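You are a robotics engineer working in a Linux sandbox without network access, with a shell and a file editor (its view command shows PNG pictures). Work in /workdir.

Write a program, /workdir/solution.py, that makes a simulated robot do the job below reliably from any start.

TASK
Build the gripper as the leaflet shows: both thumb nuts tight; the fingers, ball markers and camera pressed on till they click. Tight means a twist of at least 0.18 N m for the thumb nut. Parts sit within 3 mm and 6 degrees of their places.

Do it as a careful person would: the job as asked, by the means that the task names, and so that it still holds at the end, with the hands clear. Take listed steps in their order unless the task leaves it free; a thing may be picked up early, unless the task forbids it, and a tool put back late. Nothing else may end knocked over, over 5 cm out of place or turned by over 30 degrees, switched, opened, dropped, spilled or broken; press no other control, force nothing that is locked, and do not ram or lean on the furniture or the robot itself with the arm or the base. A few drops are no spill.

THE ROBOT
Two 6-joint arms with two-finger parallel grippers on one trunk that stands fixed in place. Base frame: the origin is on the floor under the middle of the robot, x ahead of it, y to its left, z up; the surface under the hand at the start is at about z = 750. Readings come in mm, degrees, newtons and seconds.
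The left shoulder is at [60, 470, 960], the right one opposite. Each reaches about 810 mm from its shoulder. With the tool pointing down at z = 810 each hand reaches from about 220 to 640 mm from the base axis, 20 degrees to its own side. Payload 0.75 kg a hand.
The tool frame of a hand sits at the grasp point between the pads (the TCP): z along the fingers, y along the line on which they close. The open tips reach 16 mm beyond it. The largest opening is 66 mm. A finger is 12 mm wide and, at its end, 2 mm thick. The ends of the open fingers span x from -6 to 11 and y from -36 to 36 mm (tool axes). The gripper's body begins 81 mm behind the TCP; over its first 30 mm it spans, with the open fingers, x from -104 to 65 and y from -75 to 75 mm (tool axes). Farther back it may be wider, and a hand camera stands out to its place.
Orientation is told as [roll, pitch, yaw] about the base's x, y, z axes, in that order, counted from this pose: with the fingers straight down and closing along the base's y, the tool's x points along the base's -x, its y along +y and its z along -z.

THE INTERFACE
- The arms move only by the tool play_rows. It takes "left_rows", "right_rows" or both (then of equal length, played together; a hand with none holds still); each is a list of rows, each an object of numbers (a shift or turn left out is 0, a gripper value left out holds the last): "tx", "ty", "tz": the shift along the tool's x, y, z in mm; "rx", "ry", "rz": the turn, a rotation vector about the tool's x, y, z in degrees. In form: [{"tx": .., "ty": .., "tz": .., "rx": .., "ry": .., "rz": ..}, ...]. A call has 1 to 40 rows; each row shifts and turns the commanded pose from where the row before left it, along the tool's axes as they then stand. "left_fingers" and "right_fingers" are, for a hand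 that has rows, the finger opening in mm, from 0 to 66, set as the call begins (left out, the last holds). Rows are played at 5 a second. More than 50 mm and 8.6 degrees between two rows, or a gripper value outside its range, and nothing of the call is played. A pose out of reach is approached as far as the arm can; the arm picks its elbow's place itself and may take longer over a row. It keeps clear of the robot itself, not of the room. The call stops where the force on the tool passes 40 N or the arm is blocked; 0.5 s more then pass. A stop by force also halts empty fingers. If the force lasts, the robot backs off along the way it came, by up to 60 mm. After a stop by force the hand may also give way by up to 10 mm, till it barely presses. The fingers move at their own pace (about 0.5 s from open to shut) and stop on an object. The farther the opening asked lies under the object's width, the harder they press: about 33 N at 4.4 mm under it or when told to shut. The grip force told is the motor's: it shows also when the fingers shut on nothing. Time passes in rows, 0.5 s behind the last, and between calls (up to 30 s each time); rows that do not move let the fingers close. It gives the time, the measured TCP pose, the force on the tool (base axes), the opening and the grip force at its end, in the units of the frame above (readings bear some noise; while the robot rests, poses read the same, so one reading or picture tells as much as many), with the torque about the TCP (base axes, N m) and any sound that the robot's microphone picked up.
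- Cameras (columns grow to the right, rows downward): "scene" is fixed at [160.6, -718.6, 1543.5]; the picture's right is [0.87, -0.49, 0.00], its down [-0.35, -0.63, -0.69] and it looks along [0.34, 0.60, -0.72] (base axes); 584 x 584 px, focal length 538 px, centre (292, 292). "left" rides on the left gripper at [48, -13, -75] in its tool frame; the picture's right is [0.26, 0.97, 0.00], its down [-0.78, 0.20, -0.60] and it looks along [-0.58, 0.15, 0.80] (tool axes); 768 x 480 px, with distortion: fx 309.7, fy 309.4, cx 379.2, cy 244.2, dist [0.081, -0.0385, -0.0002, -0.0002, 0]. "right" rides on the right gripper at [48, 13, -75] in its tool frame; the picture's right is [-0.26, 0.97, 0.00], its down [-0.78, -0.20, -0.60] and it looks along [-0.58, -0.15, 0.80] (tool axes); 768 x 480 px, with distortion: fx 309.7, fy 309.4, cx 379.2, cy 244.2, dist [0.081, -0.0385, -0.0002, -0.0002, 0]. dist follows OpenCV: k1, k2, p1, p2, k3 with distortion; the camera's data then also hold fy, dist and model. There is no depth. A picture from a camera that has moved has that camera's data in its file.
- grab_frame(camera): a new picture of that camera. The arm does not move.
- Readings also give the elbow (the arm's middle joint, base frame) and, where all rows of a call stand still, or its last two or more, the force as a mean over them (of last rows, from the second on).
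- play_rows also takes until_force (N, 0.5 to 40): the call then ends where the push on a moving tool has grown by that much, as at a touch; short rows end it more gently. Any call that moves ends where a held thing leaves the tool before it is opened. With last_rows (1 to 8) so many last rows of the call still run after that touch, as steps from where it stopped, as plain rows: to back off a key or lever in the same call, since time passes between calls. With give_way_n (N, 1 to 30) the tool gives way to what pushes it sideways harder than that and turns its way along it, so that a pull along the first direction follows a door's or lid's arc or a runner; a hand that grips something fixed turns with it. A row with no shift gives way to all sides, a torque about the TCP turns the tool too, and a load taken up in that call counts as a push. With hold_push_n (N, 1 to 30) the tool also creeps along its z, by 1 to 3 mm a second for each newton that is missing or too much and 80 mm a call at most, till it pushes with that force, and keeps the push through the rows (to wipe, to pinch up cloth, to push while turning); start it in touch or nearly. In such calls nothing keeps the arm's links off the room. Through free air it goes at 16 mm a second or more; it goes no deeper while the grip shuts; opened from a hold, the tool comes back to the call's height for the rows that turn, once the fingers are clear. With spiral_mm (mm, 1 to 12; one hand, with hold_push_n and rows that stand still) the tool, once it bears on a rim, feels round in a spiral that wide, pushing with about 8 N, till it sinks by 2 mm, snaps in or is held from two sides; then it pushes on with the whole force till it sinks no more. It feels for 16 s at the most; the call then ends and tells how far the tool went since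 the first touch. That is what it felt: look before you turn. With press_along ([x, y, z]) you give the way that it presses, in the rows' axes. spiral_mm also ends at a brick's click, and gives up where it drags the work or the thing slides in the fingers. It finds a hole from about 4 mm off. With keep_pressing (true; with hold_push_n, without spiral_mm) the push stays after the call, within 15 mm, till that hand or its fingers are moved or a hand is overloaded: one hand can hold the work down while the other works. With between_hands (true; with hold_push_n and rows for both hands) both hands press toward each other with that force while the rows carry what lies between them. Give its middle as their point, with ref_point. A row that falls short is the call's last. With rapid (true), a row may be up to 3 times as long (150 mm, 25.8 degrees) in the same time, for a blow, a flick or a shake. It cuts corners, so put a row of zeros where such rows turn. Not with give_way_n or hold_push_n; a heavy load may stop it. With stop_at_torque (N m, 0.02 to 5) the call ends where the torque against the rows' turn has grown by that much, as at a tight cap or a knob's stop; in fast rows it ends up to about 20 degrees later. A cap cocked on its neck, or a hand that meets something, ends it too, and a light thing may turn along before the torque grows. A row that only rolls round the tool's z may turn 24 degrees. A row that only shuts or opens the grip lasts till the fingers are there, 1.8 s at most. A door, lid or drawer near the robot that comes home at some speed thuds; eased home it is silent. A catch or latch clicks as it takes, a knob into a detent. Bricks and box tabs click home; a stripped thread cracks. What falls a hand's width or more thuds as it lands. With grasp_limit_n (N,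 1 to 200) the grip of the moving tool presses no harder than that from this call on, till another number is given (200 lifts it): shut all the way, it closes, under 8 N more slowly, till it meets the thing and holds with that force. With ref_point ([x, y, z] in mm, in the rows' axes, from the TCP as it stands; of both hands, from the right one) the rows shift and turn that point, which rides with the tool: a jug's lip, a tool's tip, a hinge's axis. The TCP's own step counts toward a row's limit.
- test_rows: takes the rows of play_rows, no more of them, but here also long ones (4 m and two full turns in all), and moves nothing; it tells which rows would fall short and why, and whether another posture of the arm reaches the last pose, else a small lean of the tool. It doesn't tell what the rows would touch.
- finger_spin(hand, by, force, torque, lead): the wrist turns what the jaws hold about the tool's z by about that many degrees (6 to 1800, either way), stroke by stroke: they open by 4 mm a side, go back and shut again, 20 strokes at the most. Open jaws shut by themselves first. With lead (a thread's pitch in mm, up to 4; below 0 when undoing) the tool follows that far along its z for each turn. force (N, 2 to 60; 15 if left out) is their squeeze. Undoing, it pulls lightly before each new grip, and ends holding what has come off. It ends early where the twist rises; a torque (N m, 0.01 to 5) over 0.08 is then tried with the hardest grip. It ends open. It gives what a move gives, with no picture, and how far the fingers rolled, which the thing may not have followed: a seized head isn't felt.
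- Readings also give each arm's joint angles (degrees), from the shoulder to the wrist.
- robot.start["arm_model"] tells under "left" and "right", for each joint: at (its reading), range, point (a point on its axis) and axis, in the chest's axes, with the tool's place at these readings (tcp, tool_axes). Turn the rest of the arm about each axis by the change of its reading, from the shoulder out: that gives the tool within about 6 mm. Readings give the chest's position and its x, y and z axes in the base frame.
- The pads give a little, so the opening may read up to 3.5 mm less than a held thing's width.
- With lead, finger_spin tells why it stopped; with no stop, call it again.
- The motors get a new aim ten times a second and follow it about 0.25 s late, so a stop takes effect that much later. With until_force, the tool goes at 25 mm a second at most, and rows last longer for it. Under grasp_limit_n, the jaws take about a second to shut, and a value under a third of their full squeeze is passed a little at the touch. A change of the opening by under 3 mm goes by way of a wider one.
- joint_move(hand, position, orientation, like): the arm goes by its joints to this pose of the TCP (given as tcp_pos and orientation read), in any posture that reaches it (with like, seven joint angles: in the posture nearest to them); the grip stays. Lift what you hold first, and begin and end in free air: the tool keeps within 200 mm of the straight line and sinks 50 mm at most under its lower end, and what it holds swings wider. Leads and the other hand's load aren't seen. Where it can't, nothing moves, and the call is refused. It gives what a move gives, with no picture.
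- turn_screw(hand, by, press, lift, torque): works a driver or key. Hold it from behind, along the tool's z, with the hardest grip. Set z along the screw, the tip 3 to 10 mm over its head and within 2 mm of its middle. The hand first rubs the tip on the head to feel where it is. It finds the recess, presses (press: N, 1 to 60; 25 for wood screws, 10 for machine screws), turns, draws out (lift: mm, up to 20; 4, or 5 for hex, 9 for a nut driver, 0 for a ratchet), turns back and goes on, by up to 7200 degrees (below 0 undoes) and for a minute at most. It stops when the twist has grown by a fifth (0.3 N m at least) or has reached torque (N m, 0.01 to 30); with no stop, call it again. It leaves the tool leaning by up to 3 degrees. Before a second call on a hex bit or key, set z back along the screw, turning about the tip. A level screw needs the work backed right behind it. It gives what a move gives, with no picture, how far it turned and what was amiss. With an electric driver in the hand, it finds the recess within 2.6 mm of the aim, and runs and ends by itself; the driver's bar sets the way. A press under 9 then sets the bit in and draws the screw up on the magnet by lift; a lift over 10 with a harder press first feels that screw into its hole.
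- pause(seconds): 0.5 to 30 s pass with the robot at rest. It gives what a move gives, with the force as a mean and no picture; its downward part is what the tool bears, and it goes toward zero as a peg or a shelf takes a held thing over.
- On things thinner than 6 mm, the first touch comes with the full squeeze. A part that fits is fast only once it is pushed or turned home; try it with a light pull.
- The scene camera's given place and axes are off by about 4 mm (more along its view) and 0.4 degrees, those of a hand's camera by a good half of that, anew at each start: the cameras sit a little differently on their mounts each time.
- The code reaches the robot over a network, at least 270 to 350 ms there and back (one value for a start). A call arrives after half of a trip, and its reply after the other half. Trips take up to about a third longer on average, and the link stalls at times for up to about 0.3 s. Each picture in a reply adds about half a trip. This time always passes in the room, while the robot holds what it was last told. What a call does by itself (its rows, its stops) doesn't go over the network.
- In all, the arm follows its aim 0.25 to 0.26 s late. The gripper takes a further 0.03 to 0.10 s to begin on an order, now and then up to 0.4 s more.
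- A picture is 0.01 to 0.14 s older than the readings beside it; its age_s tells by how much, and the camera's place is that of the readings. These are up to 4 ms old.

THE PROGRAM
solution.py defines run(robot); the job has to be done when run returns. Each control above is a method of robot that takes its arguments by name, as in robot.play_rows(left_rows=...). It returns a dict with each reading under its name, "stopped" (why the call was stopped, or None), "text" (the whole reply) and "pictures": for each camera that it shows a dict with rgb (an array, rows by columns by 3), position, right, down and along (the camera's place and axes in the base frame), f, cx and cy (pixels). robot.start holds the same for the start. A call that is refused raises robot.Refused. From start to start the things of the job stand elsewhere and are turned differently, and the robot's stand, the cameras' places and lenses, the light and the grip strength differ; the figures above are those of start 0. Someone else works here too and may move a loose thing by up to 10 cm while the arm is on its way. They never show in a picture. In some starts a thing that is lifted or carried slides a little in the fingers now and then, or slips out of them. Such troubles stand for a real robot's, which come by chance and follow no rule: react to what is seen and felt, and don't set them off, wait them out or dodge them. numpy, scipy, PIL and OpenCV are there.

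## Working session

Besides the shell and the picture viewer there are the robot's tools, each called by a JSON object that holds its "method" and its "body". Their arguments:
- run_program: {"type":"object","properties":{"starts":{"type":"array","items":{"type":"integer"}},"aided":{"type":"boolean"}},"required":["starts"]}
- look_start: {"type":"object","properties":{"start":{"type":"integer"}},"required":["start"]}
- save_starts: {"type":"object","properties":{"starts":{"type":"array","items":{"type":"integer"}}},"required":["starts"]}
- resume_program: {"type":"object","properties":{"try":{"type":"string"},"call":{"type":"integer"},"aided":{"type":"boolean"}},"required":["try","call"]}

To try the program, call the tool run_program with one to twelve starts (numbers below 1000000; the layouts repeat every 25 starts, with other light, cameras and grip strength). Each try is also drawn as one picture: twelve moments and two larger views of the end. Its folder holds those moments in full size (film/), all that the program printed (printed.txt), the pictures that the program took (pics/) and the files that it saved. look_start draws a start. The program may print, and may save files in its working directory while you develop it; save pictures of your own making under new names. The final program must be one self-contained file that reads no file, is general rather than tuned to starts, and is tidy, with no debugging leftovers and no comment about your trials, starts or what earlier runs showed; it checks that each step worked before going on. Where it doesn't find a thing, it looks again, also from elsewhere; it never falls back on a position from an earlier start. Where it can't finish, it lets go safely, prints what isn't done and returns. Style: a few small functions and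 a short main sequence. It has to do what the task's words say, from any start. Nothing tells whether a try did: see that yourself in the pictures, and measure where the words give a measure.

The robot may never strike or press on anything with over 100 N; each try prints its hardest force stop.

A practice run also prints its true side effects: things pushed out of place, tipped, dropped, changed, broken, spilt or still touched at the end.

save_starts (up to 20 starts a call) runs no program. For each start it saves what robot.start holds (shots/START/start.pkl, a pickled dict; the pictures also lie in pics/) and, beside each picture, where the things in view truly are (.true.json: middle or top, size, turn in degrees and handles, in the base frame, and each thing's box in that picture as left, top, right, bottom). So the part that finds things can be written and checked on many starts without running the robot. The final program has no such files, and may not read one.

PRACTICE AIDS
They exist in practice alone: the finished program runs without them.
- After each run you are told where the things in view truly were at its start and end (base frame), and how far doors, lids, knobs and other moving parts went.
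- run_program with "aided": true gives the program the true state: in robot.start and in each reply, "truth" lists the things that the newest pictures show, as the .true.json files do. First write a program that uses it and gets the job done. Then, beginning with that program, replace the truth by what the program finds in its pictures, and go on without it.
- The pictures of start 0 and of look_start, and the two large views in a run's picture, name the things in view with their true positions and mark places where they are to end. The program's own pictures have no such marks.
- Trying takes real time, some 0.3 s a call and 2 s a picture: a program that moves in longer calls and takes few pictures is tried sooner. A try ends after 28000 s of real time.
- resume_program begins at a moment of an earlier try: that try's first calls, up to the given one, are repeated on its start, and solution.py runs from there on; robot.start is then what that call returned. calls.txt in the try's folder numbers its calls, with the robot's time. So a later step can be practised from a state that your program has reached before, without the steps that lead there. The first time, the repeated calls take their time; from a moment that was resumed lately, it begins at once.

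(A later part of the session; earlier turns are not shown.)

```bash
cd /workdir; cat src/f_arm.py src/g_hand.py src/h_plan.py src/i_bench.py
```

```text
# ---------------------------------------------------------------- the arms

SIDES = {"left": 1, "right": -1}
UPPER_ARM, FOREARM, HAND = np.array([59.55, 0, 300]), 300.0, 199.75
REACH = 595.0
LIMITS = np.array([[-170, -100, 14, -125, 10, -166], [170, 66, 172, 125, 121, 166]])
SAG = np.array([0, -1.15, -0.55, 0, -0.05, 0])           # degrees from a resting joint to its command
FRICTION = np.array([0.2, 0.65, 0.5, 0.25, 0.22, 0.45])  # degrees by which a moving joint trails
STIFFNESS = np.array([150, 160, 160, 20, 20, 10])        # N m a radian


def shoulder(side):
    return np.array([60, 470 * SIDES[side], 960.0])


def links(side, q):
    """The frames of the six joints and of the tool."""
    spin = -SIDES[side]
    steps = (shift(*shoulder(side)) @ turn(z=spin * q[0]), turn(y=q[1]), shift(*UPPER_ARM) @ turn(y=q[2]),
             shift(z=FOREARM) @ turn(z=spin * q[3]), turn(y=q[4]), turn(z=spin * q[5]), shift(z=HAND))
    return list(itertools.accumulate(steps, np.matmul))


def tool_at(side, q):
    return links(side, q)[-1]


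def wrist_of(side, tool):
    return tool[:3, 3] - HAND * tool[:3, 2] - shoulder(side)


def joints_for(side, tool):
    wrist, upper, spin = wrist_of(side, tool), norm(UPPER_ARM), -SIDES[side]
    span = np.clip(norm(wrist), 60, upper + FOREARM - 0.01)
    kink = heading(UPPER_ARM[[2, 0]])
    swing = heading(wrist)
    lean = heading((wrist[2], norm(wrist[:2]))) - kink - acos((upper ** 2 + span ** 2 - FOREARM ** 2) / (2 * upper * span))
    bend = 180 + kink - acos((upper ** 2 + FOREARM ** 2 - span ** 2) / (2 * upper * FOREARM))
    rest = (turn(z=swing) @ turn(y=lean + bend)).T @ tool
    return np.array([spin * swing, lean, bend, spin * heading(rest[:, 2]), acos(rest[2, 2]), spin * heading((-rest[2, 0], rest[2, 1]))])


def strain(side, tool):
    """How awkward a pose is for the arm: 0 is easy, infinite is out of reach."""
    span = norm(wrist_of(side, tool))
    if span > REACH:
        return np.inf
    q = joints_for(side, tool)
    if (q < LIMITS[0]).any() or (q > LIMITS[1]).any():
        return np.inf
    return (max(0, span - 560) / 25) ** 2 + (max(0, abs(q[5]) - 140) / 20) ** 2 + (max(0, 30 - q[4]) / 15) ** 2 + (q[3] / 90) ** 2


def give(side, q, point, force):
    """By how many degrees the commands must lie beyond the joints for the hand to push with this force at this point."""
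    frames = links(side, q)
    axes = [frame[:3, 1] if k in (1, 2, 4) else -SIDES[side] * frame[:3, 2] for k, frame in enumerate(frames[:6])]
    torque = [np.cross(point - frame[:3, 3], force) @ axis / 1000 for frame, axis in zip(frames, axes)]
    return np.degrees(torque / STIFFNESS)


def read_pose(reply, side):
    pose = shift(*reply[side + "_tcp_pos"])
    pose[:3, :3] = Rotation.from_euler("xyz", reply[side + "_orientation"], degrees=True).as_matrix()
    return pose @ DOWN


def camera_pose(picture):
    pose = shift(*picture["position"])
    pose[:3, :3] = Rotation.from_matrix(np.array([picture["right"], picture["down"], picture["along"]]).T).as_matrix()
    return pose


class Trouble(Exception):
    """Something did not work."""


class Arm:
    """One arm. `errors` holds the offsets of its six joint readings and of its camera's mount."""

    def __init__(self, robot, side, errors):
        self.robot, self.side, self.errors = robot, side, errors
        self.mount = inv(read_pose(robot.start, side)) @ camera_pose(robot.start["pictures"][side])
        self.load, self.origin = None, None  # the part in the jaws, and the tool's pose when it was taken
        self.sag, self.white, self.clicked = SAG, None, False
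        self.note(robot.start)
        self.command, self.astray = self.raw, True

    def note(self, reply):
        self.raw = joints_for(self.side, read_pose(reply, self.side))
        self.gap = reply[self.side + "_finger_gap"]
        self.reply = reply
        self.clicked |= "click" in reply["text"]

    @property
    def q(self):
        return self.raw + self.errors[:6]

    @property
    def pose(self):
        return tool_at(self.side, self.q)

    def camera(self, change=np.zeros(12)):
        return tool_at(self.side, self.q + change[:6]) @ self.mount @ untwist(self.errors[6:] + change[6:])

    def play(self, commands, fingers=None, **options):
        """Send joint commands as rows. False if the robot stopped on the way."""
        rows, last = [], tool_at(self.side, self.command)
        for q in commands:
            goal = tool_at(self.side, q)
            count = int(max(np.divide(gap_between(last, goal), (49, 8.4)))) + 1
            for pose in [blend(last, goal, (k + 1) / count) for k in range(count)]:
                rows.append(dict(zip(("tx", "ty", "tz", "rx", "ry", "rz"), twist(inv(last) @ pose).round(4).tolist())))
                last = pose
        if fingers is not None:
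            options[self.side + "_fingers"] = float(np.clip(fingers, 0, 66))
        for first in range(0, len(rows), 40):
            self.note(self.robot.play_rows(**{self.side + "_rows": rows[first:first + 40]}, **options))
            stopped = bool(self.reply["stopped"]) or "short" in self.reply["text"]
            self.command, self.astray = self.raw if stopped else commands[-1], self.astray or stopped
            if self.load is not None and self.gap < 4:
                raise Trouble("it slipped out of the jaws")
            if stopped:
                return False
        return True

    def jump(self, q):
        """Go by the joints, in free air. This also makes the command known again."""
        command = q - self.errors[:6] + self.sag
        goal = tool_at(self.side, command)
        angles = Rotation.from_matrix((goal @ DOWN)[:3, :3]).as_euler("xyz", degrees=True)
        try:
            self.note(self.robot.joint_move(hand=self.side, position=goal[:3, 3].tolist(), orientation=angles.tolist(),
                                            like=np.insert(command, 2, 0).tolist()))
        except self.robot.Refused:
            log("jump refused")  #LOG
            return
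        self.astray = bool(self.reply["stopped"])
        self.command = self.raw if self.astray else command

    def follow(self, path, fingers=None, extra=0.0):
        """Go through these joint angles, with commands that lead each joint by its friction, and by `extra` more."""
        lead, here, commands = np.clip(self.command - self.raw, self.sag - 1.6 * FRICTION, self.sag + 1.6 * FRICTION), self.q, []
        for q in path:
            lead = np.clip(lead + 2.5 * (q - here), np.minimum(lead, self.sag - FRICTION), np.maximum(lead, self.sag + FRICTION))
            commands.append(q - self.errors[:6] + lead)
            here = q
        return self.play(np.array(commands) + extra, fingers)

    def line(self, goal, step=20.0, start=None, angle=6.0):
        """Joint angles along a straight line of the tool."""
        start = self.pose if start is None else start
        count = int(max(np.divide(gap_between(start, goal), (step, angle)))) + 1
        return [joints_for(self.side, blend(start, goal, (k + 1) / count)) for k in range(count)]

    def slide(self, goal, step=20.0):
        return self.follow(self.line(goal, step))

    def set_fingers(self, opening):
        self.play([self.command] * 3, opening)

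# ---------------------------------------------------------------- the hand's own shape

# Sections of one finger: z, x from, x to, and its inner and outer side (from the gripping face).
FINGER_SECTIONS = np.array([[16, -5, 8.5, 0, 2.5], [0, -8, 12, 0, 7], [-20, -16, 17, 2, 14], [-40, -25, 23, 4, 21],
                            [-55, -30, 30, 5, 25], [-81, -25, 25, 0, 25]])
FINGER_OUTLINE = np.array([[-2, 0, 16.5], [8, 0, 16.5], [8, 2.5, 16.5], [-28, 9, -53], [-28, 25, -53], [19, 5, -39],
                           [23, 20, -45], [24, 7, -56], [26, 25, -57], [0, 8, -68], [15, 25, -70]])
PAD = np.array([1.5, 0, 8])  # the middle of a grip, from the TCP
APPROACH = 65.0              # how far back along its fingers the hand waits before a grip


@functools.lru_cache(256)
def hand_balls(opening):
    """Balls (x, y, z, radius) that cover the hand, in the tool's axes."""
    balls = []
    for z in (16, 12, 8, 4, 0, -6, -12, -18, -25, -32, -40, -48, -56, -66, -76):
        low, high, inner, outer = (np.interp(-z, -FINGER_SECTIONS[:, 0], column) for column in FINGER_SECTIONS.T[1:])
        middle, half = (low + high) / 2, (high - low) / 2
        across = [(middle + part * half, inner) for part in (-1, -0.5, 0, 0.5, 1)] + [(middle + part * half, outer) for part in (-0.7, 0, 0.7)]
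        balls += [(x, k * (opening / 2 + y), z, 0) for x, y in across for k in (-1, 1)]
    balls += [(x, y, -97, 16) for x in (-12, 12) for y in np.linspace(-61, 61, 9)]
    balls += [(54, y, -78, 14) for y in (-13, 13)] + [(35, 0, -90, 12)]
    balls += [(x, y, z, 22) for x, z in ((-83, -120), (-80, -140), (-50, -145)) for y in (-8, 8)]
    balls += [(0, 0, z, 42) for z in (-135, -170, -205)]
    return np.array(balls, float)


def take_shot(arm):
    """A new picture of the arm's camera, with the fingers marked as hiding what is behind them."""
    picture = arm.robot.grab_frame(camera=arm.side)["pictures"][arm.side]
    shot = Shot(picture, arm.camera(), arm.white)
    arm.white = shot.white
    for k in (-1, 1):
        shot.cover(apply(inv(shot.pose) @ arm.pose, (FINGER_OUTLINE + (0, arm.gap / 2, 0)) * (1, k, 1)), 5)
    return shot


def view_pose(arm, target, distance, ray=(0, 0, -1), fits=lambda tool: True):
    """A tool pose from which the camera sees the target along (about) this ray, clear of the fingers."""
    sight = arm.mount[:3, :3] @ (0, -0.33, 1)
    outward, options = heading(target - shoulder(arm.side)), []
    for swing, tilt, roll in itertools.product((0, -40, 40), range(-10, 65, 10), range(-150, 151, 30)):
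        tool = turn(z=outward + swing) @ turn(y=-tilt) @ DOWN @ turn(z=roll)
        way = tool[:3, :3] @ sight / norm(sight)
        tool[:3, 3] = target - distance * way - tool[:3, :3] @ arm.mount[:3, 3]
        cost = strain(arm.side, tool) + (acos(way @ ray / norm(ray)) / 12) ** 2
        if cost < np.inf:
            options.append((cost + np.abs(joints_for(arm.side, tool) - arm.q)[3:].sum() / 150, tool))
    return next((tool for _, tool in sorted(options, key=lambda option: option[0]) if fits(tool)), None)


class Gauge:
    """A Kalman filter for the errors of both arms' readings and for the pose of the base, fed by pictures of the base."""

    ARM_SPREAD = [0.7, 0.7, 0.7, 2.5, 2.5, 2.5, 2.2, 2.2, 2.2, 0.3, 0.3, 0.3]
    NOISE = np.diag(np.square([0.5, 0.5, 0.5, 0.2, 0.2, 0.12]))

    def __init__(self):
        self.errors = np.zeros(24)
        self.spread = np.diag(np.square(self.ARM_SPREAD * 2 + [40, 40, 2, 0.1, 0.1, 10]))
        self.base = None

    def share(self, side):
        return slice(0, 12) if side == "left" else slice(12, 24)

    def loosen(self, distance, angle):
        self.spread[24:, 24:] += np.diag(np.square([distance, distance, 0, 0, 0, angle]))

    def rates(self, arm):
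        """How the base's apparent pose changes with each unknown."""
        rates, seen = np.zeros((6, 30)), inv(self.base) @ arm.camera()
        changes = [twist(seen @ inv(arm.camera(step)) @ self.base) / 0.01 for step in 0.01 * np.eye(12)]
        rates[:, self.share(arm.side)], rates[:, 24:] = np.array(changes).T, np.eye(6)
        return rates

    def prior(self, arm):
        rates = self.rates(arm)
        return self.base, np.linalg.inv(rates @ self.spread @ rates.T + self.NOISE)

    def learn(self, arm, pose, stiffness):
        """Take in a fit that was made with `prior`. Gives the fitted pose as the corrected camera sees it."""
        weight, seen = self.prior(arm)[1], inv(arm.camera()) @ pose
        gain = self.spread @ self.rates(arm).T @ weight
        change = gain @ twist(inv(self.base) @ pose)
        self.spread -= gain @ (np.linalg.inv(weight) - np.linalg.inv(stiffness)) @ gain.T
        self.spread[:24, :24] += np.diag(np.square(0.015 * np.array(self.ARM_SPREAD * 2)))
        self.errors += change[:24]
        self.base = self.base @ untwist(change[24:])
        return arm.camera() @ seen

# ---------------------------------------------------------------- planning


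def clearance(balls, things):
    """The least gap between balls (x, y, z, radius) and things."""
    least = 40.0
    for thing in things:
        shape, local = thing.shape, apply(inv(thing.pose), balls[:, :3])
        near = (np.abs(local - shape.middle) - (shape.high - shape.middle)).max(1) - balls[:, 3] < least
        if near.any():
            off, is_round = np.abs(local[near, None] - shape.blocks[:, :3]), shape.blocks[:, 6] > 0
            off[:, is_round, 0] = np.hypot(off[:, is_round, 0], off[:, is_round, 1])
            out = off - shape.blocks[:, 3:6]
            out[:, is_round, 1] = -100
            gaps = np.linalg.norm(out.clip(0), axis=2) + out.max(2).clip(None, 0)
            least = min(least, (gaps.min(1) - balls[near, 3]).min())
    return least


def placed(pose, balls):
    return np.c_[apply(pose, balls[:, :3]), balls[:, 3]]


def balls_of(thing):
    edges = thing.shape.edges[::len(thing.shape.edges) // 80 + 1]
    return placed(thing.pose, np.r_[edges[:, [0, 1, 2, 12]], np.pad(corners_of(thing.shape), ((0, 0), (0, 1)))])


def arm_balls(arm):
    return hand_balls(66) if arm.load is None else np.r_[hand_balls(round(arm.gap)), balls_of(arm.load)]


def lowest(balls):
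    return (balls[:, 2] - balls[:, 3]).min()


def crowding(gap, wanted):
    return np.inf if gap < 0 else 6 * max(0, 1 - gap / wanted) ** 2


def tilt_of(tool):
    return acos(-tool[2, 2])


def alike(kind):
    """The turns after which a part looks the same."""
    count = kind.turns or 24
    return [turn(z=360 * k / count) for k in range(count)]


def cheapest(options, more):
    """The least (cost, option), where `more` gives each option's further cost, which is slow to reckon."""
    best = np.inf, None
    for cost, option in sorted(options, key=lambda item: item[0]):
        if cost >= best[0]:
            break
        best = min(best, (cost + more(option), option), key=lambda item: item[0])
    return best


class Grasp:
    """A way to hold a part: `tool` is the tool's pose in the part's axes."""

    def __init__(self, point, way, width, pitch, back, slack, cost):
        self.tool = shift(*point) @ turn(z=way - 90) @ DOWN @ turn(y=pitch) @ shift(*-PAD) @ shift(z=-back)
        self.width, self.pitch, self.cost = width, pitch, cost + 0.4 * back + (20 - slack) / 4
        self.opening, self.release = min(66, width + slack), min(66, width + 8)


@functools.cache
def grasps_of(kind):
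    grasps = []
    for (rank, (point, way, width)), half, pitch, back, slack in itertools.product(
            enumerate(kind.grips), (0, 180) if kind.turns == 1 else (0,), range(-150, 151, 10), (0, 2.5, 5, 7), (20, 9)):
        grasp = Grasp(point, way + half, width, pitch, back, slack, 0.5 * rank)
        tips = apply(grasp.tool, [(1.5, side * (width / 2 - 1.5), 14.7) for side in (-1, 1)])
< truncated lines 329-362 >
... TABLE))


class Carry:
    """A plan to take a thing and to put it down at `goal`."""

    def __init__(self, side, thing, grasp):
        self.side, self.thing, self.grasp = side, thing, grasp
        self.cost, self.tool, self.goal = np.inf, None, None


def plan_carry(thing, goals, things, lean, most=90, through=()):
    """The cheapest way for either arm to bring a thing to one of the goals, a list of (cost, pose)."""
    def rest_of(plan):
        cost, plan.tool = pick_pose(plan.side, thing, plan.grasp, things)
        if cost < np.inf:
            more, plan.goal = put_pose(plan.side, plan.grasp, goals, things, lean)
            cost += more - (plan.grasp.pitch / lean) ** 2 + max((strain(plan.side, pose @ plan.grasp.tool) for pose in through), default=0)
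        return cost

    sides = [side for side in SIDES if norm(thing.middle - shoulder(side)) < 830]
    cost, plan = cheapest([(grasp.cost + (grasp.pitch / lean) ** 2, Carry(side, thing, grasp))
                           for side in sides for grasp in grasps_of(thing.kind) if abs(grasp.pitch) <= most], rest_of)
    if plan:
        plan.cost = cost
    return plan


def base_costs(places, points):
    """For places of the base (x, y, yaw), the cost of coming near these points or the table's edge."""
    x, y, yaw = np.moveaxis(places.astype(np.float32)[..., None], -2, 0)
    cos, sin, right, ahead = np.cos(np.radians(yaw)), np.sin(np.radians(yaw)), points[:, 0] - x, points[:, 1] - y
    gap = np.maximum(np.abs(cos * right + sin * ahead) - BASE.shape.high[0], np.abs(cos * ahead - sin * right) - BASE.shape.high[1]).min(-1)
    near_edge = (x - np.abs(cos) * BASE.shape.high[0] - np.abs(sin) * BASE.shape.high[1])[..., 0]
    return ((30 - gap).clip(0) / 8) ** 2 + ((195 - near_edge).clip(0) / 12) ** 2


def work_cost(places):
    """How hard it is for both arms to work from above on the base at these places (x, y, yaw)."""
    along = 75 * np.stack([np.cos(np.radians(places[..., 2])), np.sin(np.radians(places[..., 2]))], -1)
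    spans = [np.linalg.norm(places[..., :2] + k * along - shoulder(side)[:2], axis=-1) for side, k in (("left", 0), ("right", 1), ("right", -1))]
    return sum(((span - 545).clip(0) / 12) ** 2 for span in spans)


def plan_slide(base, things, seed):
    """Poses along which the base can slide between the parts to a good place for the work; none if it is in one."""
    points = np.concatenate([distant(balls_of(thing)[:, :2], 12) for thing in things if norm(thing.middle[:2] - (400, 20)) < 450]).astype(np.float32)
    random, start = np.random.default_rng(seed), np.r_[base[:2, 3], heading(base[:3, 0])]
    if work_cost(start) < 6:
        return []
    best, spread = np.linspace(start, (285, -30, start[2] + wrap(70 - start[2], 180)), 4), np.array([[0, 0, 0], [70, 70, 45], [70, 70, 45], [15, 20, 20]])
    for scale in (1, 1, 0.7, 0.5, 0.3, 0.15):
        stops = best + scale * spread * random.normal(size=(500, 4, 3)) * random.random((500, 1, 1))
        places = np.concatenate([np.linspace(stops[:, k], stops[:, k + 1], 9) for k in range(3)])
        crowd = base_costs(places, points)
        length = np.linalg.norm(np.diff(stops, axis=1), axis=2).sum(1)
        best = stops[np.argmin(crowd.max(0) + crowd.mean(0) + crowd[-1] + work_cost(stops[:, 3]) + length / 100)]
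    log("slide", best.ravel(), base_costs(np.concatenate([np.linspace(best[k], best[k + 1], 4) for k in range(3)]), points))  #LOG
    places = [np.linspace(a, b, int(max(norm((b - a)[:2]) / 9, abs(b - a)[2] / 3)) + 2)[1:] for a, b in zip(best, best[1:])]
    return [shift(x, y, base[2, 3]) @ turn(z=yaw) for x, y, yaw in np.concatenate(places)]


def raised(side, tool, height):
    """The pose that much higher, drawn in where the arm would not reach it."""
    tool = shift(z=max(0, height)) @ tool
    wrist = wrist_of(side, tool)
    spare = math.sqrt(max(0, REACH ** 2 - wrist[2] ** 2)) / norm(wrist[:2])
    return shift(*wrist[:2] * min(0, spare - 1)) @ tool if height > 0 else tool


def route(arm, goal, things):
    """Joint angles that lead up, over the things and down to the goal."""
    balls, start, routes = arm_balls(arm), arm.pose, []
    near = norm((goal - start)[:2, 3]) < 70 and gap_between(start, goal)[1] < 30
    for height in (0,) * near + (95, 130, 165, 210):
        up, over = (raised(arm.side, tool, TABLE + height - lowest(placed(tool, balls))) for tool in (start, goal))
        first, last = joints_for(arm.side, up), joints_for(arm.side, over)
        count = int(max(gap_between(up, over)[0] / 28, np.abs(last - first).max() / 5.5)) + 2
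        middle = [first + (last - first) * (1 - math.cos(math.pi * (k + 1) / count)) / 2 for k in range(count)]
        swept = [placed(tool_at(arm.side, q), balls) for q in middle]
        gap = min(min(clearance(points, things), lowest(points) - TABLE - height + 40) for points in swept)
        routes.append((gap, arm.line(up, 25) + middle + arm.line(goal, 16, over)))
        if gap > (22 if height else 4):
            break
    return max(routes, key=lambda item: item[0])[1]

# ---------------------------------------------------------------- the bench


class Bench:
    """What the program knows of the table: the base, the parts built onto it and those that lie about."""

    def __init__(self, robot):
        self.robot, self.gauge = robot, Gauge()
        self.arms = {side: Arm(robot, side, self.gauge.errors[self.gauge.share(side)]) for side in SIDES}
        self.leaflet, self.loose, self.built = find_leaflet(robot.start["pictures"]["scene"]), [], {}
        self.base_lost = False
        self.lost_at = None  # where a part that is missing was last known to be

    def assembly(self):
        base = self.gauge.base
        return [] if base is None else [Thing(BASE, base)] + [Thing(step.kind, base @ place) for step, place in self.built.items()]

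    def things(self, without=None):
        """All that the hand must keep clear of."""
        fixed = [] if without is not None and without.kind is BASE else self.assembly()
        return [self.leaflet, *fixed, *(thing for thing in self.loose if thing is not without and thing.score > 0.55)]

    def members(self):
        return [(BASE.shape, np.eye(4))] + [(step.kind.shape, place) for step, place in self.built.items()]


def park_pose(side):
    return shift(250, SIDES[side] * 560, 1080) @ DOWN


def go(bench, arm, goal, opening=None):
    """Bring the tool to a pose in free air, with the other arm out of the way."""
    for other in bench.arms.values():
        if other is not arm and gap_between(other.pose, park_pose(other.side))[0] > 40:
            travel(bench, other, park_pose(other.side))
    travel(bench, arm, goal, opening)


def travel(bench, arm, goal, opening=None):
    for _ in range(3):
        if arm.astray:
            arm.jump(joints_for(arm.side, raised(arm.side, arm.pose, 8)))
        if arm.follow(route(arm, goal, bench.things(arm.load)), opening) and gap_between(arm.pose, goal)[0] < 25:
            return
        log("travel stopped", arm.reply["text"][:300], twist(inv(goal) @ arm.pose))  #LOG
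        arm.astray = True
    raise Trouble(f"the {arm.side} arm was stopped on its way")


def look(bench, arm, target, distance, ray=(0, 0, -1)):
    """A shot of the target from about this distance and direction, or None if the arm can't get there."""
    def fits(tool):
        balls = placed(tool, arm_balls(arm))
        return lowest(balls) > TABLE + (85 if distance > 190 else 70) and clearance(balls, bench.things()) > 30

    tool = view_pose(arm, np.array(target, float), distance, ray, fits)
    if tool is not None:
        go(bench, arm, tool, 66 if arm.load is None else None)
        return take_shot(arm)


def nearer_arm(bench, point):
    return bench.arms["left" if point[1] > 0 else "right"]


def slanted(azimuth, slope):
    """A ray that looks down and, by this slope, toward this azimuth."""
    return apply(turn(z=azimuth), (slope, 0, -1))


def held(arm):
    """The arm's load, as something that hides what is behind it."""
    return [] if arm.load is None else [(arm.load.shape, arm.pose @ arm.load.pose)]


def measure_base(bench, arm, shot, slack=(1.2, 0.6)):
    """Fit the assembly in a shot and learn from it. Gives the base's pose as this camera sees it, or None."""
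    gauge, members, spread = bench.gauge, bench.members(), bench.gauge.spread.copy()
    for more, tries, spans in ((slack, 1, (8, 4, 2)), (slack, 4, (12, 6, 3, 2)), ((8, 4), 14, (16, 9, 4, 2))):
        gauge.loosen(*more)
        prior = gauge.prior(arm)
        pose, match, stiffness = best_fit(shot, members, prior, held(arm), tries, spans)
        log("  base", arm.side, round(match, 2), twist(inv(gauge.base) @ pose), round(surprise(pose, prior), 1))  #LOG
        keep(shot, "base", [(s, pose @ p) for s, p in members] + held(arm))  #LOG
        if match > (0.58 if tries == 1 else 0.5) and surprise(pose, prior) < 40:
            return gauge.learn(arm, pose, stiffness)
    gauge.spread = spread


def find_base(bench):
    """Look over the middle of the table till the base is seen."""
    last = (450, 20) if bench.gauge.base is None else bench.gauge.base[:2, 3]
    for offset, side in itertools.product([(0, 0), (40, 130), (40, -130), (-100, 0), (0, 280), (0, -280)], SIDES):
        arm, middle = bench.arms[side], np.add(last, offset)
        shot = look(bench, arm, (*middle, TABLE), 330, slanted(heading(np.subtract(middle, shoulder(side)[:2])), 0.35))
        for thing in detect(shot, BASE, spots_near(middle, 170, BASE.spacing), count=2)[:2] if shot else []:
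            log("base?", round(thing.score, 2), twist(thing.pose))  #LOG
            if thing.score > 0.3 and confirm_base(bench, arm, thing.pose):
                bench.base_lost = False
                return
    raise Trouble("the base was not found")


def confirm_base(bench, arm, pose):
    """Take a closer look at what may be the base."""
    gauge = bench.gauge
    before, spread = gauge.base, gauge.spread.copy()
    flat = shift(*pose[:2, 3], TABLE if before is None else before[2, 3]) @ turn(z=heading(pose[:3, 0]))
    gauge.base = flat
    shot = look(bench, arm, apply(flat, (0, 0, 25)), 260, slanted(heading(flat[:3, 3] - shoulder(arm.side)), 0.5))
    for gauge.base in (flat, flat @ turn(z=180)) if shot else ():
        gauge.loosen(12, 4)
        if settle_base(bench, arm, shot):
            return True
    gauge.base, gauge.spread = before, spread
    return False


def settle_base(bench, arm, shot):
    """Like measure_base, for a shot in which the base may lie far from where it is expected."""
    gauge = bench.gauge
    pose, match, _ = best_fit(shot, bench.members(), belief(gauge.base, 14, 14, 7, 2.5, 2.5, 4), tries=25, spans=(14, 8, 4, 2))
    pose, match, stiffness = refine(shot, bench.members(), pose, gauge.prior(arm), spans=(3, 2))
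    log("  settle", arm.side, round(match, 2), twist(inv(gauge.base) @ pose))  #LOG
    keep(shot, "settle", [(s, pose @ p) for s, p in bench.members()])  #LOG
    if match > 0.6:
        gauge.learn(arm, pose, stiffness)
    return match > 0.6


def calibrate(bench, arm):
    """Learn an arm's errors from views of the base from all sides."""
    good = 0
    for azimuth in (0, 75, 150, 210, 285, 20, 110, 250, 330, 180):
        middle = apply(bench.gauge.base, (0, 0, 20))
        shot = look(bench, arm, middle, 230 if good else 280, slanted(heading(middle - shoulder(arm.side)) + azimuth, 0.7))
        if shot:
            seen = good > 1 and measure_base(bench, arm, shot, (0.1, 0.05)) is not None
            good += seen or settle_base(bench, arm, shot)
        if good == 6:
            return True
    return False


def table_cells(bench):
    """Points all over the part of the table that the arms can reach."""
    cells = [np.array([x, y, TABLE]) for y in range(-675, 676, 45) for x in range(235, 830, 45)]
    return [cell for cell in cells if min(norm(cell - shoulder(side)) for side in SIDES) < 810
            and clearance(np.array([[*cell, 0]]), [bench.leaflet]) > 10]


def in_sight(bench, shot, cell, distance):
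    points = cell + np.array([(-18, -18, 0), (18, -18, 0), (-18, 18, 0), (18, 18, 0), (0, 0, 45)])
    seen = apply(inv(shot.pose), points)
    return (norm(seen[0]) < distance and (seen[:, 2] > 0.55 * norm(seen[0])).all() and shot.sees(shot.pixels(seen)).all()
            and not any(hidden(shot, cell + (0, 0, 15), thing) for thing in bench.things() if thing.shape.size > 100))


def hidden(shot, point, thing):
    to_own = inv(thing.pose)
    return thing.shape.hides(apply(to_own, [point]), apply(to_own, shot.pose[:3, 3]))[0]


def notice(bench, shot, kinds, cells, fallen):
    """Add the parts that a shot shows near these cells to the loose ones."""
    fixed = [bench.leaflet] + bench.assembly()
    for kind in kinds:
        spots = cells if kind.spacing < 60 else distant(cells, 60)
        for thing in detect(shot, kind, spots, fallen, count=5):
            core = np.array([[*thing.middle, 0]])
            if thing.score > 0.42 and clearance(core, fixed) > 3 and not any(hidden(shot, thing.middle, other) for other in fixed[:2]):
                bench.loose.append(thing)
    bench.loose = distinct(bench.loose)


def sweep(bench, kinds, cells, distance, fallen=False, swing=0):
    """Look at these cells of the table, first ones first, and notice parts. Pauses after each look."""
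    under = [Thing(BASE, bench.gauge.base)]
    cells = [cell for cell in cells if clearance(np.array([[*cell + (0, 0, 5), 0]]), under) > 0]
    while cells:
        target = np.mean([cell for cell in cells if norm(cell - cells[0]) < 0.4 * distance], axis=0)
        arm = nearer_arm(bench, target)
        shot = look(bench, arm, target, distance, slanted(heading(target - shoulder(arm.side)) + swing, 0.45))
        shown = [norm(cell - target) < 40 or cell is cells[0] or bool(shot) and in_sight(bench, shot, cell, 1.35 * distance) for cell in cells]
        if shot:
            notice(bench, shot, kinds, list(itertools.compress(cells, shown)), fallen)
            keep(shot, "sweep", [(t.shape, t.pose) for t in bench.loose])  #LOG
        log("sweep", arm.side, target, bool(shot), sum(shown), len(cells))  #LOG
        cells = [cell for cell, done in zip(cells, shown) if not done]
        yield


def survey(bench):
    """Find the base, learn the arms' errors and look for all parts."""
    for side, arm in bench.arms.items():
        arm.jump(joints_for(side, park_pose(side)))
    again = find_leaflet(bench.robot.grab_frame(camera="scene")["pictures"]["scene"])
    bench.leaflet = max(bench.leaflet, again, key=lambda thing: thing.score)
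    find_base(bench)
    for arm in bench.arms.values():
        if not calibrate(bench, arm):
            find_base(bench)
            calibrate(bench, arm)
        log("errors", arm.errors, twist(bench.gauge.base))  #LOG
    for _ in sweep(bench, PARTS, table_cells(bench), 300):
        pass
```

```bash
cd /workdir; sed -n 60,115p src/h_plan.py; cat src/j_moves.py
```

```text
class Grasp:
    """A way to hold a part: `tool` is the tool's pose in the part's axes."""

    def __init__(self, point, way, width, pitch, back, slack, cost):
        self.tool = shift(*point) @ turn(z=way - 90) @ DOWN @ turn(y=pitch) @ shift(*-PAD) @ shift(z=-back)
        self.width, self.pitch, self.cost = width, pitch, cost + 0.4 * back + (20 - slack) / 4
        self.opening, self.release = min(66, width + slack), min(66, width + 8)


@functools.cache
def grasps_of(kind):
    grasps = []
    for (rank, (point, way, width)), half, pitch, back, slack in itertools.product(
            enumerate(kind.grips), (0, 180) if kind.turns == 1 else (0,), range(-150, 151, 10), (0, 2.5, 5, 7), (20, 9)):
        grasp = Grasp(point, way + half, width, pitch, back, slack, 0.5 * rank)
        tips = apply(grasp.tool, [(1.5, side * (width / 2 - 1.5), 14.7) for side in (-1, 1)])
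        if kind.shape.inside(tips).all() and clearance(placed(grasp.tool, hand_balls(width)), [Thing(kind, np.eye(4))]) > -1:
            grasps.append(grasp)
    return grasps


def room_cost(side, tool, opening, things, floor):
    """The cost of the things and the table that crowd the hand at this pose and on its way there."""
    balls = hand_balls(opening) + np.outer(16 - hand_balls(opening)[:, 2], (0, 0, 0, 0.05))
    cost = crowding(lowest(placed(tool, balls)) - floor, 2.5) + strain(side, tool @ shift(z=-APPROACH)) / 3
    if cost == np.inf:
        return cost
    return cost + crowding(min(clearance(placed(tool @ shift(z=-back), balls), things) for back in (0, 20, 45)), 9)


def pick_pose(side, thing, grasp, things):
    """The cheapest (cost, tool pose) to take a thing with this grasp. Closing jaws may turn the thing a little into line."""
    kind, options = thing.kind, []
    slants = [(0, 0)] if not kind.turns and thing.upright else itertools.product(kind.yields[0], kind.yields[1])
    for (yaw, roll), same in itertools.product(slants, alike(kind)):
        tool = thing.pose @ same @ grasp.tool
        if tool[2, 2] < -0.2:
            pad, across = apply(tool, PAD), np.cross(tool[:3, 1], (0, 0, 1))
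            tool = shift(*pad) @ turn(z=yaw) @ turn(*roll * across) @ shift(*-pad) @ tool
            cost = (yaw / 10) ** 2 + (roll / 5) ** 2 + (tilt_of(tool) / 35) ** 2 + (tool[2, 1] / 0.25) ** 2
            options.append((cost + strain(side, tool) + 8 * sum(max(np.divide(gap_between(tool, old), (12, 20))) < 1 for old in thing.missed), tool))
    floor = max(TABLE, min(lowest(balls_of(thing)), TABLE + 4))
    return cheapest(options, lambda tool: room_cost(side, tool, grasp.opening, things, floor)
                    + crowding(clearance(placed(tool, hand_balls(grasp.opening)), [thing]), 2.5))


def put_pose(side, grasp, poses, things, lean):
    """The cheapest (cost, pose) of these (cost, pose) for a held part. `lean` is the hand's tilt that costs one."""
    options = [(cost + strain(side, pose @ grasp.tool) + (grasp.pitch / lean) ** 2, pose) for cost, pose in poses]
    return cheapest(options, lambda pose: room_cost(side, pose @ grasp.tool, grasp.release, things, TABLE))


class Carry:
    """A plan to take a thing and to put it down at `goal`."""


# ---------------------------------------------------------------- fine moves


def miss(arm, goal, points):
    """How far these points (tool axes) lie beside where the goal would have them, at the most."""
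    return np.linalg.norm((apply(arm.pose, points) - apply(goal, points))[:, :2], axis=1).max()


def creep(arm, goal, way, points, tolerance, tries=3):
    """Stop exactly at a pose, with every joint ready to go on in the direction `way`.

    Joints with friction can't make small corrections, so each try backs off and comes again with a better command.
    """
    q = joints_for(arm.side, goal)
    ahead = joints_for(arm.side, shift(*6 * np.array(way)) @ goal) - q
    sense = np.where(ahead < 0, -1, 1)
    back = sense * np.maximum(np.abs(ahead), 0.55)
    for k in range(tries):
        end = q - arm.errors[:6] + arm.sag + FRICTION * sense
        if not arm.play([end - back - 2 * FRICTION * sense] * 2 + [end - back * part for part in np.linspace(0.8, 0, 6)]):
            return
        off = gap_between(arm.pose, goal)[0]
        arm.sag = np.clip(arm.sag + (q - arm.q) * (0.85 if off > 2.2 else 0.5), SAG - 2, SAG + 2)
        log("   creep", round(miss(arm, goal, points), 2), twist(inv(goal) @ arm.pose))  #LOG
        if miss(arm, goal, points) < tolerance * (1 + 0.25 * k) and off < 2.5:
            return


def retreat(arm, opening):
    """Open the jaws and draw the hand back along its fingers."""
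    arm.load = None
    arm.set_fingers(opening)
    arm.slide(arm.pose @ shift(z=-APPROACH), 9)


# ---------------------------------------------------------------- searching


def refit(bench, shot, thing):
    """Mend a thing's pose from a close shot. False if it is not there any more."""
    others = [(other.shape, other.pose) for other in bench.things(thing)[1:] if norm(other.middle - thing.middle) < 130]
    fits = [fit_thing(shot, thing.kind, thing.pose, others)]
    if fits[0].score < 0.7:
        fits += detect(shot, thing.kind, spots_near(thing.middle, 25, 25), True, 2, others)[:1]
    best = max(fits, key=lambda fit: fit.score + 0.04 * (fit is fits[0]))
    log("  refit", thing.kind.name, [round(fit.score, 2) for fit in fits], twist(inv(thing.pose) @ best.pose), error_of(best))  #LOG
    keep(shot, "refit", [(best.shape, best.pose)])  #LOG
    if best.score < (0.45 if thing.sure else 0.55):
        bench.loose.remove(thing)
        return False
    thing.pose, thing.score, thing.sure = best.pose, max(best.score, 0.6), True
    return True


def inspect(bench, kind, least):
    """Take a closer look at doubtful parts of this kind, likeliest first. Pauses after each look."""
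    for thing in sorted(bench.loose, key=lambda thing: -thing.score):
        if thing.kind is kind and not thing.sure and thing.score > least:
            arm = nearer_arm(bench, thing.middle)
            ray = slanted(heading(thing.middle - shoulder(arm.side)), 0.6)
            shot = look(bench, arm, thing.middle, 160 + kind.shape.size / 3, ray) or look(bench, arm, thing.middle, 240, ray)
            if shot:
                refit(bench, shot, thing)
            else:
                bench.loose.remove(thing)
            yield


def search(bench, kind, lost_at):
    """Look for parts of a kind, first near where one was lost and then all over the table. Pauses after each look."""
    middle = bench.gauge.base[:3, 3] if lost_at is None else lost_at
    cells = sorted(table_cells(bench), key=lambda cell: norm(cell - middle))
    near = [cell for cell in cells if lost_at is not None and norm((cell - middle)[:2]) < 150]
    for area, distance, swing in ((near, 240, 0), (near, 220, 80), (cells, 290, 30), (cells, 250, -40)):
        for _ in sweep(bench, [kind], area, distance, True, swing):
            yield
            yield from inspect(bench, kind, 0.52)
        yield from inspect(bench, kind, 0.45)


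def locate(bench, kind):
    """The loose parts of this kind, after a search if some are missing."""
    wanted = sum(step.kind is kind and step not in bench.built for step in STEPS)
    for _ in itertools.chain([None], search(bench, kind, bench.lost_at)):
        found = [thing for thing in bench.loose if thing.kind is kind and thing.sure]
        if len(found) >= wanted:
            break
    bench.lost_at = None
    if not found:
        raise Trouble("it was not found")
    return sorted(found, key=lambda thing: -thing.score)[:wanted]


# ---------------------------------------------------------------- taking and putting down


def measure_load(arm, shot, first=False):
    """Mend the pose of the part in the hand from a shot."""
    load, pad = arm.load, arm.pose @ shift(*PAD)
    members, fits = [(load.shape, shift(*-PAD) @ load.pose)], []
    for spread, tries in (((2, 1, 1.5, 1.2, 3, 1.5) if first else (0.7, 0.4, 0.7, 0.6, 1.2, 0.6), 2), ((5, 1, 5, 2, 12, 3), 14)):
        fits.append(best_fit(shot, members, belief(pad, *spread), tries=tries, spans=(12, 7, 4, 2)))
        if fits[0][1] > 0.62:
            break
    pose, match, _ = max(fits, key=lambda fit: fit[1] + 0.06 * (fit is fits[0]))
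    log("  load", load.kind.name, [round(fit[1], 2) for fit in fits], twist(inv(pad) @ pose), "gap", arm.gap)  #LOG
    keep(shot, "load", [(load.shape, pose @ members[0][1])])  #LOG
    if match < 0.35:
        raise Trouble("it does not lie in the jaws as it should")
    load.pose = inv(arm.pose) @ pose @ members[0][1]


def check_place(bench, arm, thing):
    """Look from above a grasp whether the thing is still there, and mend its pose."""
    before, shot = thing.pose, take_shot(arm)
    if thing.kind is BASE:
        thing.pose = base_in(bench, arm, shot)
    elif not refit(bench, shot, thing):
        bench.lost_at = thing.middle
        raise Trouble("it is not where it was")
    if norm(thing.middle - apply(before, thing.shape.middle)) > 10 or gap_between(before, thing.pose)[1] > 12:
        raise Trouble("it lies otherwise than it seemed")


def base_in(bench, arm, shot):
    pose = measure_base(bench, arm, shot)
    if pose is None:
        bench.base_lost = True
        raise Trouble("the base is not where it was")
    return pose


def grip(bench, plan):
    """Close the hand on the plan's thing."""
    arm, thing, grasp = bench.arms[plan.side], plan.thing, plan.grasp
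    hold = inv(thing.pose) @ plan.tool
    above = shift(z=-min(APPROACH - 15, 24 - apply(inv(hold), corners_of(thing.shape))[:, 2].min()))
    go(bench, arm, plan.tool @ shift(z=-APPROACH), grasp.opening)
    check_place(bench, arm, thing)
    arm.slide(thing.pose @ hold @ above @ shift(z=-6), 12)
    creep(arm, thing.pose @ hold @ above, plan.tool[:3, 2], [PAD], 1.3)
    check_place(bench, arm, thing)
    tool = thing.pose @ hold
    if miss(arm, tool @ above, [PAD]) > 2:
        creep(arm, tool @ above, tool[:3, 2], [PAD], 1.3, 2)
    arm.slide(tool, 4)
    if (inv(tool) @ arm.pose)[2, 3] < -3:
        arm.slide(tool @ shift(z=-1), 1)
    slip = twist(inv(tool) @ arm.pose)
    arm.set_fingers(0)
    log("  at grasp", slip, "gap", arm.gap, grasp.width)  #LOG
    if not -5 < arm.gap - grasp.width < 2.5:
        thing.missed.append(plan.tool)
        retreat(arm, grasp.opening)
        raise Trouble("the grasp missed")
    arm.load, arm.origin = Thing(thing.kind, shift(-slip[0], 0, -slip[2]) @ inv(grasp.tool)), arm.pose


def pick(bench, plan):
    """Take the plan's thing and lift it."""
    arm = bench.arms[plan.side]
    grip(bench, plan)
    bench.loose.remove(plan.thing)
    arm.slide(raised(arm.side, arm.pose, 45), 7)
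    measure_load(arm, take_shot(arm), first=True)


def put_down(bench, plan):
    """Stand the held part on the table at the plan's goal."""
    arm = bench.arms[plan.side]
    load = arm.load
    go(bench, arm, shift(z=25) @ plan.goal @ inv(load.pose))
    measure_load(arm, take_shot(arm))
    tool = plan.goal @ inv(load.pose)
    creep(arm, shift(z=14) @ tool, (0, 0, -1), [PAD], 3, 2)
    arm.slide(shift(z=-1.5) @ tool, 2.5)
    pose = arm.pose @ load.pose
    log("  put", twist(inv(plan.goal) @ pose))  #LOG
    bench.loose.append(Thing(load.kind, shift(*pose[:2, 3], plan.goal[2, 3]) @ turn(z=heading(pose[:3, 0])), 0.8))
    retreat(arm, plan.grasp.opening)


def free_spots(bench, thing):
    """Poses (cost, pose) in which a part could stand on the table, in easy reach."""
    things, spots, radius = bench.things(thing), [], thing.shape.size / 2
    side = "left" if thing.middle[1] > 0 else "right"
    for x, y in itertools.product(range(260, 480, 35), range(0, 620, 40)):
        spot = np.array([x, SIDES[side] * y, TABLE])
        gap = clearance(np.array([[*spot, radius + 35]]), things)
        spots.append((crowding(gap + 30, 60) + (x - 260) / 60 + abs(norm((spot - shoulder(side))[:2]) - 380) / 80, spot))
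    spots = sorted(spots, key=lambda item: item[0])[:3]
    return [(cost, shift(*spot) @ turn(z=yaw)) for cost, spot in spots for yaw in range(0, 360, 30)]


def free_hands(bench):
    """After trouble: put a part that is still held back where it was taken, and let go."""
    for arm in bench.arms.values():
        if arm.load is not None:
            if arm.gap > 4 and arm.origin is not None:
                origin, arm.origin = arm.origin, None
                arm.slide(raised(arm.side, arm.pose, 35), 6)
                go(bench, arm, raised(arm.side, origin, 40))
                arm.slide(origin, 4)
            bench.lost_at, bench.base_lost = apply(arm.pose, PAD), bench.base_lost or arm.load.kind is BASE
            retreat(arm, min(66, arm.gap + 14))


def bring_base_near(bench, attempt):
    """Slide the base to where both arms can work on it from above. True once it is there."""
    base = Thing(BASE, bench.gauge.base)
    path = plan_slide(base.pose, bench.things(base), attempt)
    plan = path and plan_carry(base, [(0, path[-1])], bench.things(base), 30, 40, path[::2])
    log("base plan", plan and (plan.side, plan.grasp.pitch, plan.grasp.width, round(plan.cost, 1), twist(plan.goal)))  #LOG
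    if plan:
        arm = bench.arms[plan.side]
        grip(bench, plan)
        arm.origin = None
        try:
            arm.follow([joints_for(arm.side, shift(z=1) @ pose @ inv(arm.load.pose)) for pose in path])
        finally:
            bench.gauge.base = arm.pose @ arm.load.pose
            bench.gauge.base[2, 3] = base.pose[2, 3]
        retreat(arm, plan.grasp.opening)
        bench.base_lost = not confirm_base(bench, arm, bench.gauge.base)
    return not path
```

```bash
cd /workdir; cat src/k_build.py src/l_main.py; cat tmp/m4.py; cat dev/build.py; ls dev; cat dev/lg.sh
```

```text
# ---------------------------------------------------------------- building


def key_points(kind):
    """The points of a part's underside that must come into line."""
    half = 0.9 * kind.shape.high[0] * bool(kind.turns)
    return np.array([(-half, 0, 0), (half, 0, 0)])


def dipped(step, aside, height, share=1.0):
    """A pose of the part in its seat's axes: its first corner this far inside and above its place, with this share of its lean."""
    if step.lean is None:
        return shift(z=height)
    corner = step.kind.shape.low
    return shift(*corner + (aside, aside, height)) @ turn(*np.multiply(step.lean, share)) @ shift(*-corner)


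def sight_seat(bench, arm, place):
    """Measure the held part and the base in one shot. Gives the seat's pose."""
    shot = take_shot(arm)
    measure_load(arm, shot)
    return base_in(bench, arm, shot) @ place


def line_up(bench, arm, step, place):
    """Bring the held part exactly over its place, just clear of it. Gives the seat's pose."""
    go(bench, arm, bench.gauge.base @ place @ dipped(step, 2, step.rise + 16) @ inv(arm.load.pose))
    for k in range(4):
        seat = sight_seat(bench, arm, place)
        goal, points = seat @ dipped(step, 2, step.rise + 4) @ inv(arm.load.pose), apply(arm.load.pose, key_points(step.kind))
        log("  line", round(miss(arm, goal, points), 2), twist(inv(goal) @ arm.pose))  #LOG
        if k == 3 or k and miss(arm, goal, points) < 0.7 + 0.2 * k and gap_between(arm.pose, goal)[0] < 3:
            return seat
        creep(arm, goal, (0, 0, -1), points, 0.65)


def height_over(arm, seat):
    """How far the higher end of the held part is above its seat."""
    return apply(inv(seat) @ arm.pose @ arm.load.pose, key_points(arm.load.kind))[:, 2].max()


def bear(arm, seat, force, radius=0.0):
    """Press the held part toward its seat with about this force, circling out to this radius, and ease off again."""
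    pose = shift(z=(arm.pose @ arm.load.pose - seat)[2, 3]) @ seat @ inv(arm.load.pose)
    circle = [apply(turn(z=50 * k), (radius * min(1, k / 14), 0, 0)) for k in range(22 if radius else 5)] + [np.zeros(3)]
    shares = np.minimum(1, np.arange(1, len(circle) + 1) / 4)
    extra = np.outer(shares, give(arm.side, arm.q, seat[:3, 3], np.array([0, 0, -force])))
    arm.follow([joints_for(arm.side, shift(*offset) @ pose) for offset in circle], extra=extra)
    log("  bear", force, radius, twist(inv(seat) @ arm.pose @ arm.load.pose), arm.reply[arm.side + "_force"], arm.clicked)  #LOG
    if force > 5:
        arm.play([arm.command - extra[-1] * share for share in (0.5, 0.9)] if not arm.astray else [arm.command])


def enter(arm, step, seat):
    """Start the held part into its place: straight down, or one corner first, against the walls and upright."""
    stops = [(0, step.depth - 6, 0)]
    if step.lean:
        stops = [(2, step.depth - 5, 1), (-2.5, step.depth - 6, 1), (-2.5, step.depth - 7, 0), (0, 1, 0)]
    poses = [arm.pose] + [seat @ dipped(step, *stop) @ inv(arm.load.pose) for stop in stops]
    arm.follow([q for a, b in zip(poses, poses[1:]) for q in arm.line(b, 1.3 if step.lean else 2.2, a, 2)])
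    log("  entered", twist(inv(seat) @ arm.pose @ arm.load.pose), arm.reply[arm.side + "_force"], arm.clicked)  #LOG
    for radius in (2.5, 4):
        if height_over(arm, seat) > step.depth - 3:
            bear(arm, seat, 3, radius)


def lower(bench, arm, step, place, seat):
    """Slide the held part on as far as it goes without force. False if it is caught on the way."""
    enter(arm, step, seat)
    seat = sight_seat(bench, arm, place)
    if height_over(arm, seat) > step.depth - 2.5:
        return False
    if step.finish == "screw":
        return True
    arm.slide(shift(z=-1) @ seat @ inv(arm.load.pose), 2.5)
    log("  lowered", twist(inv(seat) @ arm.pose @ arm.load.pose), arm.reply[arm.side + "_force"], arm.clicked)  #LOG
    for force, radius in ((5, 0), (5, 2.5)):
        if height_over(arm, seat) > (6 if step.finish else 1.8):
            bear(arm, seat, force, radius)
    seat = sight_seat(bench, arm, place)
    log("  height", round(height_over(arm, seat), 1))  #LOG
    if step.finish == "click" and height_over(arm, seat) < 7:
        for force in (8, 14, 20, 27):
            if not arm.clicked:
                bear(arm, seat, force)
        return arm.clicked
    return height_over(arm, seat) < 2.2


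def screw_down(arm):
    arm.load = None
    for _ in range(4):
        arm.note(arm.robot.finger_spin(hand=arm.side, by=1800, force=20, torque=0.25, lead=1))
        log("  spin", arm.pose[:3, 3], arm.q, arm.gap)  #LOG
        if arm.reply["stopped"]:
            break
    arm.command, arm.astray = arm.raw, True


def insert(bench, plan, step):
    """Put the held part in its place and let go. Gives that place on the base."""
    arm, place = bench.arms[plan.side], inv(bench.gauge.base) @ plan.goal
    for _ in range(5):
        seat, arm.clicked = line_up(bench, arm, step, place), False
        mark(bench, "lined")  #LOG
        if lower(bench, arm, step, place, seat):
            mark(bench, "lowered")  #LOG
            if step.finish == "screw":
                screw_down(arm)
            retreat(arm, plan.grasp.release)
            return place
        arm.slide(shift(z=step.rise + 14 - (arm.pose @ arm.load.pose - seat)[2, 3]) @ arm.pose, 5)
    raise Trouble("it does not go in")


def check_seat(bench, arm, step, place):
    """Look whether a part sits in its place, and count it as built if it does."""
    arm.set_fingers(66)
    shot, members = take_shot(arm), [(step.kind.shape, np.eye(4))]
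    others = [(thing.shape, thing.pose) for thing in bench.assembly()]
    bench.built[step] = place
    base = measure_base(bench, arm, shot)
    seat = (bench.gauge.base if base is None else base) @ place
    pose, match, _ = best_fit(shot, members, belief(seat, 1.5, 1.5, 1.5, 1.5, 1.5, 2), others, 6)
    log("  seat", step.kind.name, round(match, 2), twist(inv(seat) @ pose), truth_of(step, place))  #LOG
    keep(shot, "seat", [(step.kind.shape, pose)])  #LOG
    return True


def choose(bench, step):
    """The best plan for the step, and whether it leads straight to the part's place."""
    seats, plans = [(0, bench.gauge.base @ step.place @ same) for same in alike(step.kind)], []
    for thing in locate(bench, step.kind):
        things = bench.things(thing)
        direct = plan_carry(thing, seats, things, 12, 0 if step.finish == "screw" else 60)
        plans += [(direct.cost, direct, True)] if direct else []
        if not direct or direct.cost > 9:
            aside = plan_carry(thing, free_spots(bench, thing), things, 60, 150)
            plans += [(aside.cost + 7, aside, False)] if aside else []
    log("plans", [(round(c, 1), d, p.side, p.grasp.pitch, p.grasp.width, p.grasp.opening, p.thing.middle.round().tolist()) for c, p, d in plans])  #LOG
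    if not plans:
        raise Trouble("there is no way to take it")
    return min(plans, key=lambda item: item[0])[1:]


def build(bench, step):
    """Bring a part to its place, or nearer to it. True once it sits there."""
    plan, direct = choose(bench, step)
    pick(bench, plan)
    if not direct:
        put_down(bench, plan)
        return False
    return check_seat(bench, bench.arms[plan.side], step, insert(bench, plan, step))


# ---------------------------------------------------------------- the job


def persist(bench, name, action):
    """Repeat an action till it has worked, tidying up after each trouble."""
    for attempt in range(12):
        try:
            free_hands(bench)
            if bench.base_lost:
                find_base(bench)
            if action(attempt):
                return
        except Trouble as trouble:
            print(f"The {name}: {trouble}.")
            log("TROUBLE", name, trouble)  #LOG
    raise Trouble(f"gave up on the {name}")


def finish(bench):
    """Let go, take the hands clear and tell what is not done."""
    for action in (free_hands, free_hands, *(functools.partial(travel, arm=arm, goal=park_pose(side)) for side, arm in bench.arms.items())):
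        try:
            action(bench)
        except (Trouble, bench.robot.Refused) as trouble:
            print(f"While clearing the hands: {trouble}.")
    missing = [step.kind.name for step in STEPS if step not in bench.built]
    print("Not done: " + ", ".join(missing) + "." if missing else "The gripper is built.")


def run(robot):
    bench = Bench(robot)
    try:
        survey(bench)
        persist(bench, "base", lambda attempt: bring_base_near(bench, attempt))
        for step in STEPS:
            persist(bench, step.kind.name, lambda _: build(bench, step))
    except (Trouble, robot.Refused) as trouble:
        print(f"Stopped: {trouble}.")
    finish(bench)
def trials(b,step,n):
    persist(b,'base',lambda a:bring_base_near(b,a));rng=np.random.default_rng(START)
    def take(_):
        global PLAN
        PLAN,direct=choose(b,step);pick(b,PLAN)
        if not direct:put_down(b,PLAN)
        return direct
    persist(b,'x',take);arm=b.arms[PLAN.side];place=inv(b.gauge.base)@PLAN.goal;lean=step.lean
    for k in range(n):
        if CLOCK[0]>900:break
        step.lean=lean if k%3<2 else None;ang=rng.uniform(0,360);off=shift(*apply(turn(z=ang),(1.2,0,0)))
        seat=line_up(b,arm,step,place@off);before=b.gauge.base;lp=arm.load.pose
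        enter(arm,step,seat);seat=sight_seat(b,arm,place)
        log('TRIAL',step.kind.name,bool(step.lean),round(ang),'h',round(height_over(arm,seat),1),'base',twist(inv(before)@b.gauge.base)[[0,1,5]],'pivot',round(gap_between(lp,arm.load.pose)[1],1))
        arm.slide(shift(z=step.rise+14-(arm.pose@arm.load.pose-seat)[2,3])@arm.pose,5)
def run(robot):
    b=begin(robot)
    P={0:[11,12,13],1:[13,11,12],2:[2,4,5,11],7:[2,6,7,8],21:[2,6,7,8],12:[2,4,5,9,10],17:[2,4,5,6,9],34:[2,3,6,7]}
    if START in P:return steps(b,P[START])
    try:trials(b,STEPS[START in(38,49)],30)
    except Exception:
        import traceback;log(traceback.format_exc())
import glob,sys,re
src=''.join(open(f).read() for f in sorted(glob.glob('/workdir/src/*.py')))
if sys.argv[1]=='final':
    src=''.join(l for l in src.splitlines(True) if not l.rstrip().endswith('#LOG'))
else:src+=open('/workdir/dev/harness.py').read()+open(sys.argv[1]).read()
compile(src,'solution.py','exec');open('/workdir/solution.py','w').write(src);print(len(src.splitlines()),'lines')
base0.py
build.py
c1.py
c2.py
cal1.py
cal2.py
crops.py
ed.py
env.py
env0.py
f1.py
f2.py
f3.py
f4.py
fd.py
fit1.py
fit2.py
fitdim.py
h1.py
h2.py
harness.py
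k.py
k2.py
k3.py
kin.py
kin0.py
kp.py
l2.py
l3.py
lay.py
leaf.py
lg.sh
lint.py
models0.py
old_arm.py
p1.py
p2.py
r1.py
t1.py
t2.py
t3.py
#!/bin/bash
# lg.sh RUN [from-pattern] 
f=$(ls -d /workdir/runs/$1* | head -1)/log.txt
sed -n "/${2:-.}/,\$p" $f | grep -v ' loose \|sweep ' | sed 's/np.float64//g; s/  */ /g; s/\[ /[/g; s/ \]/]/g' | cut -c1-${W:-220}
```

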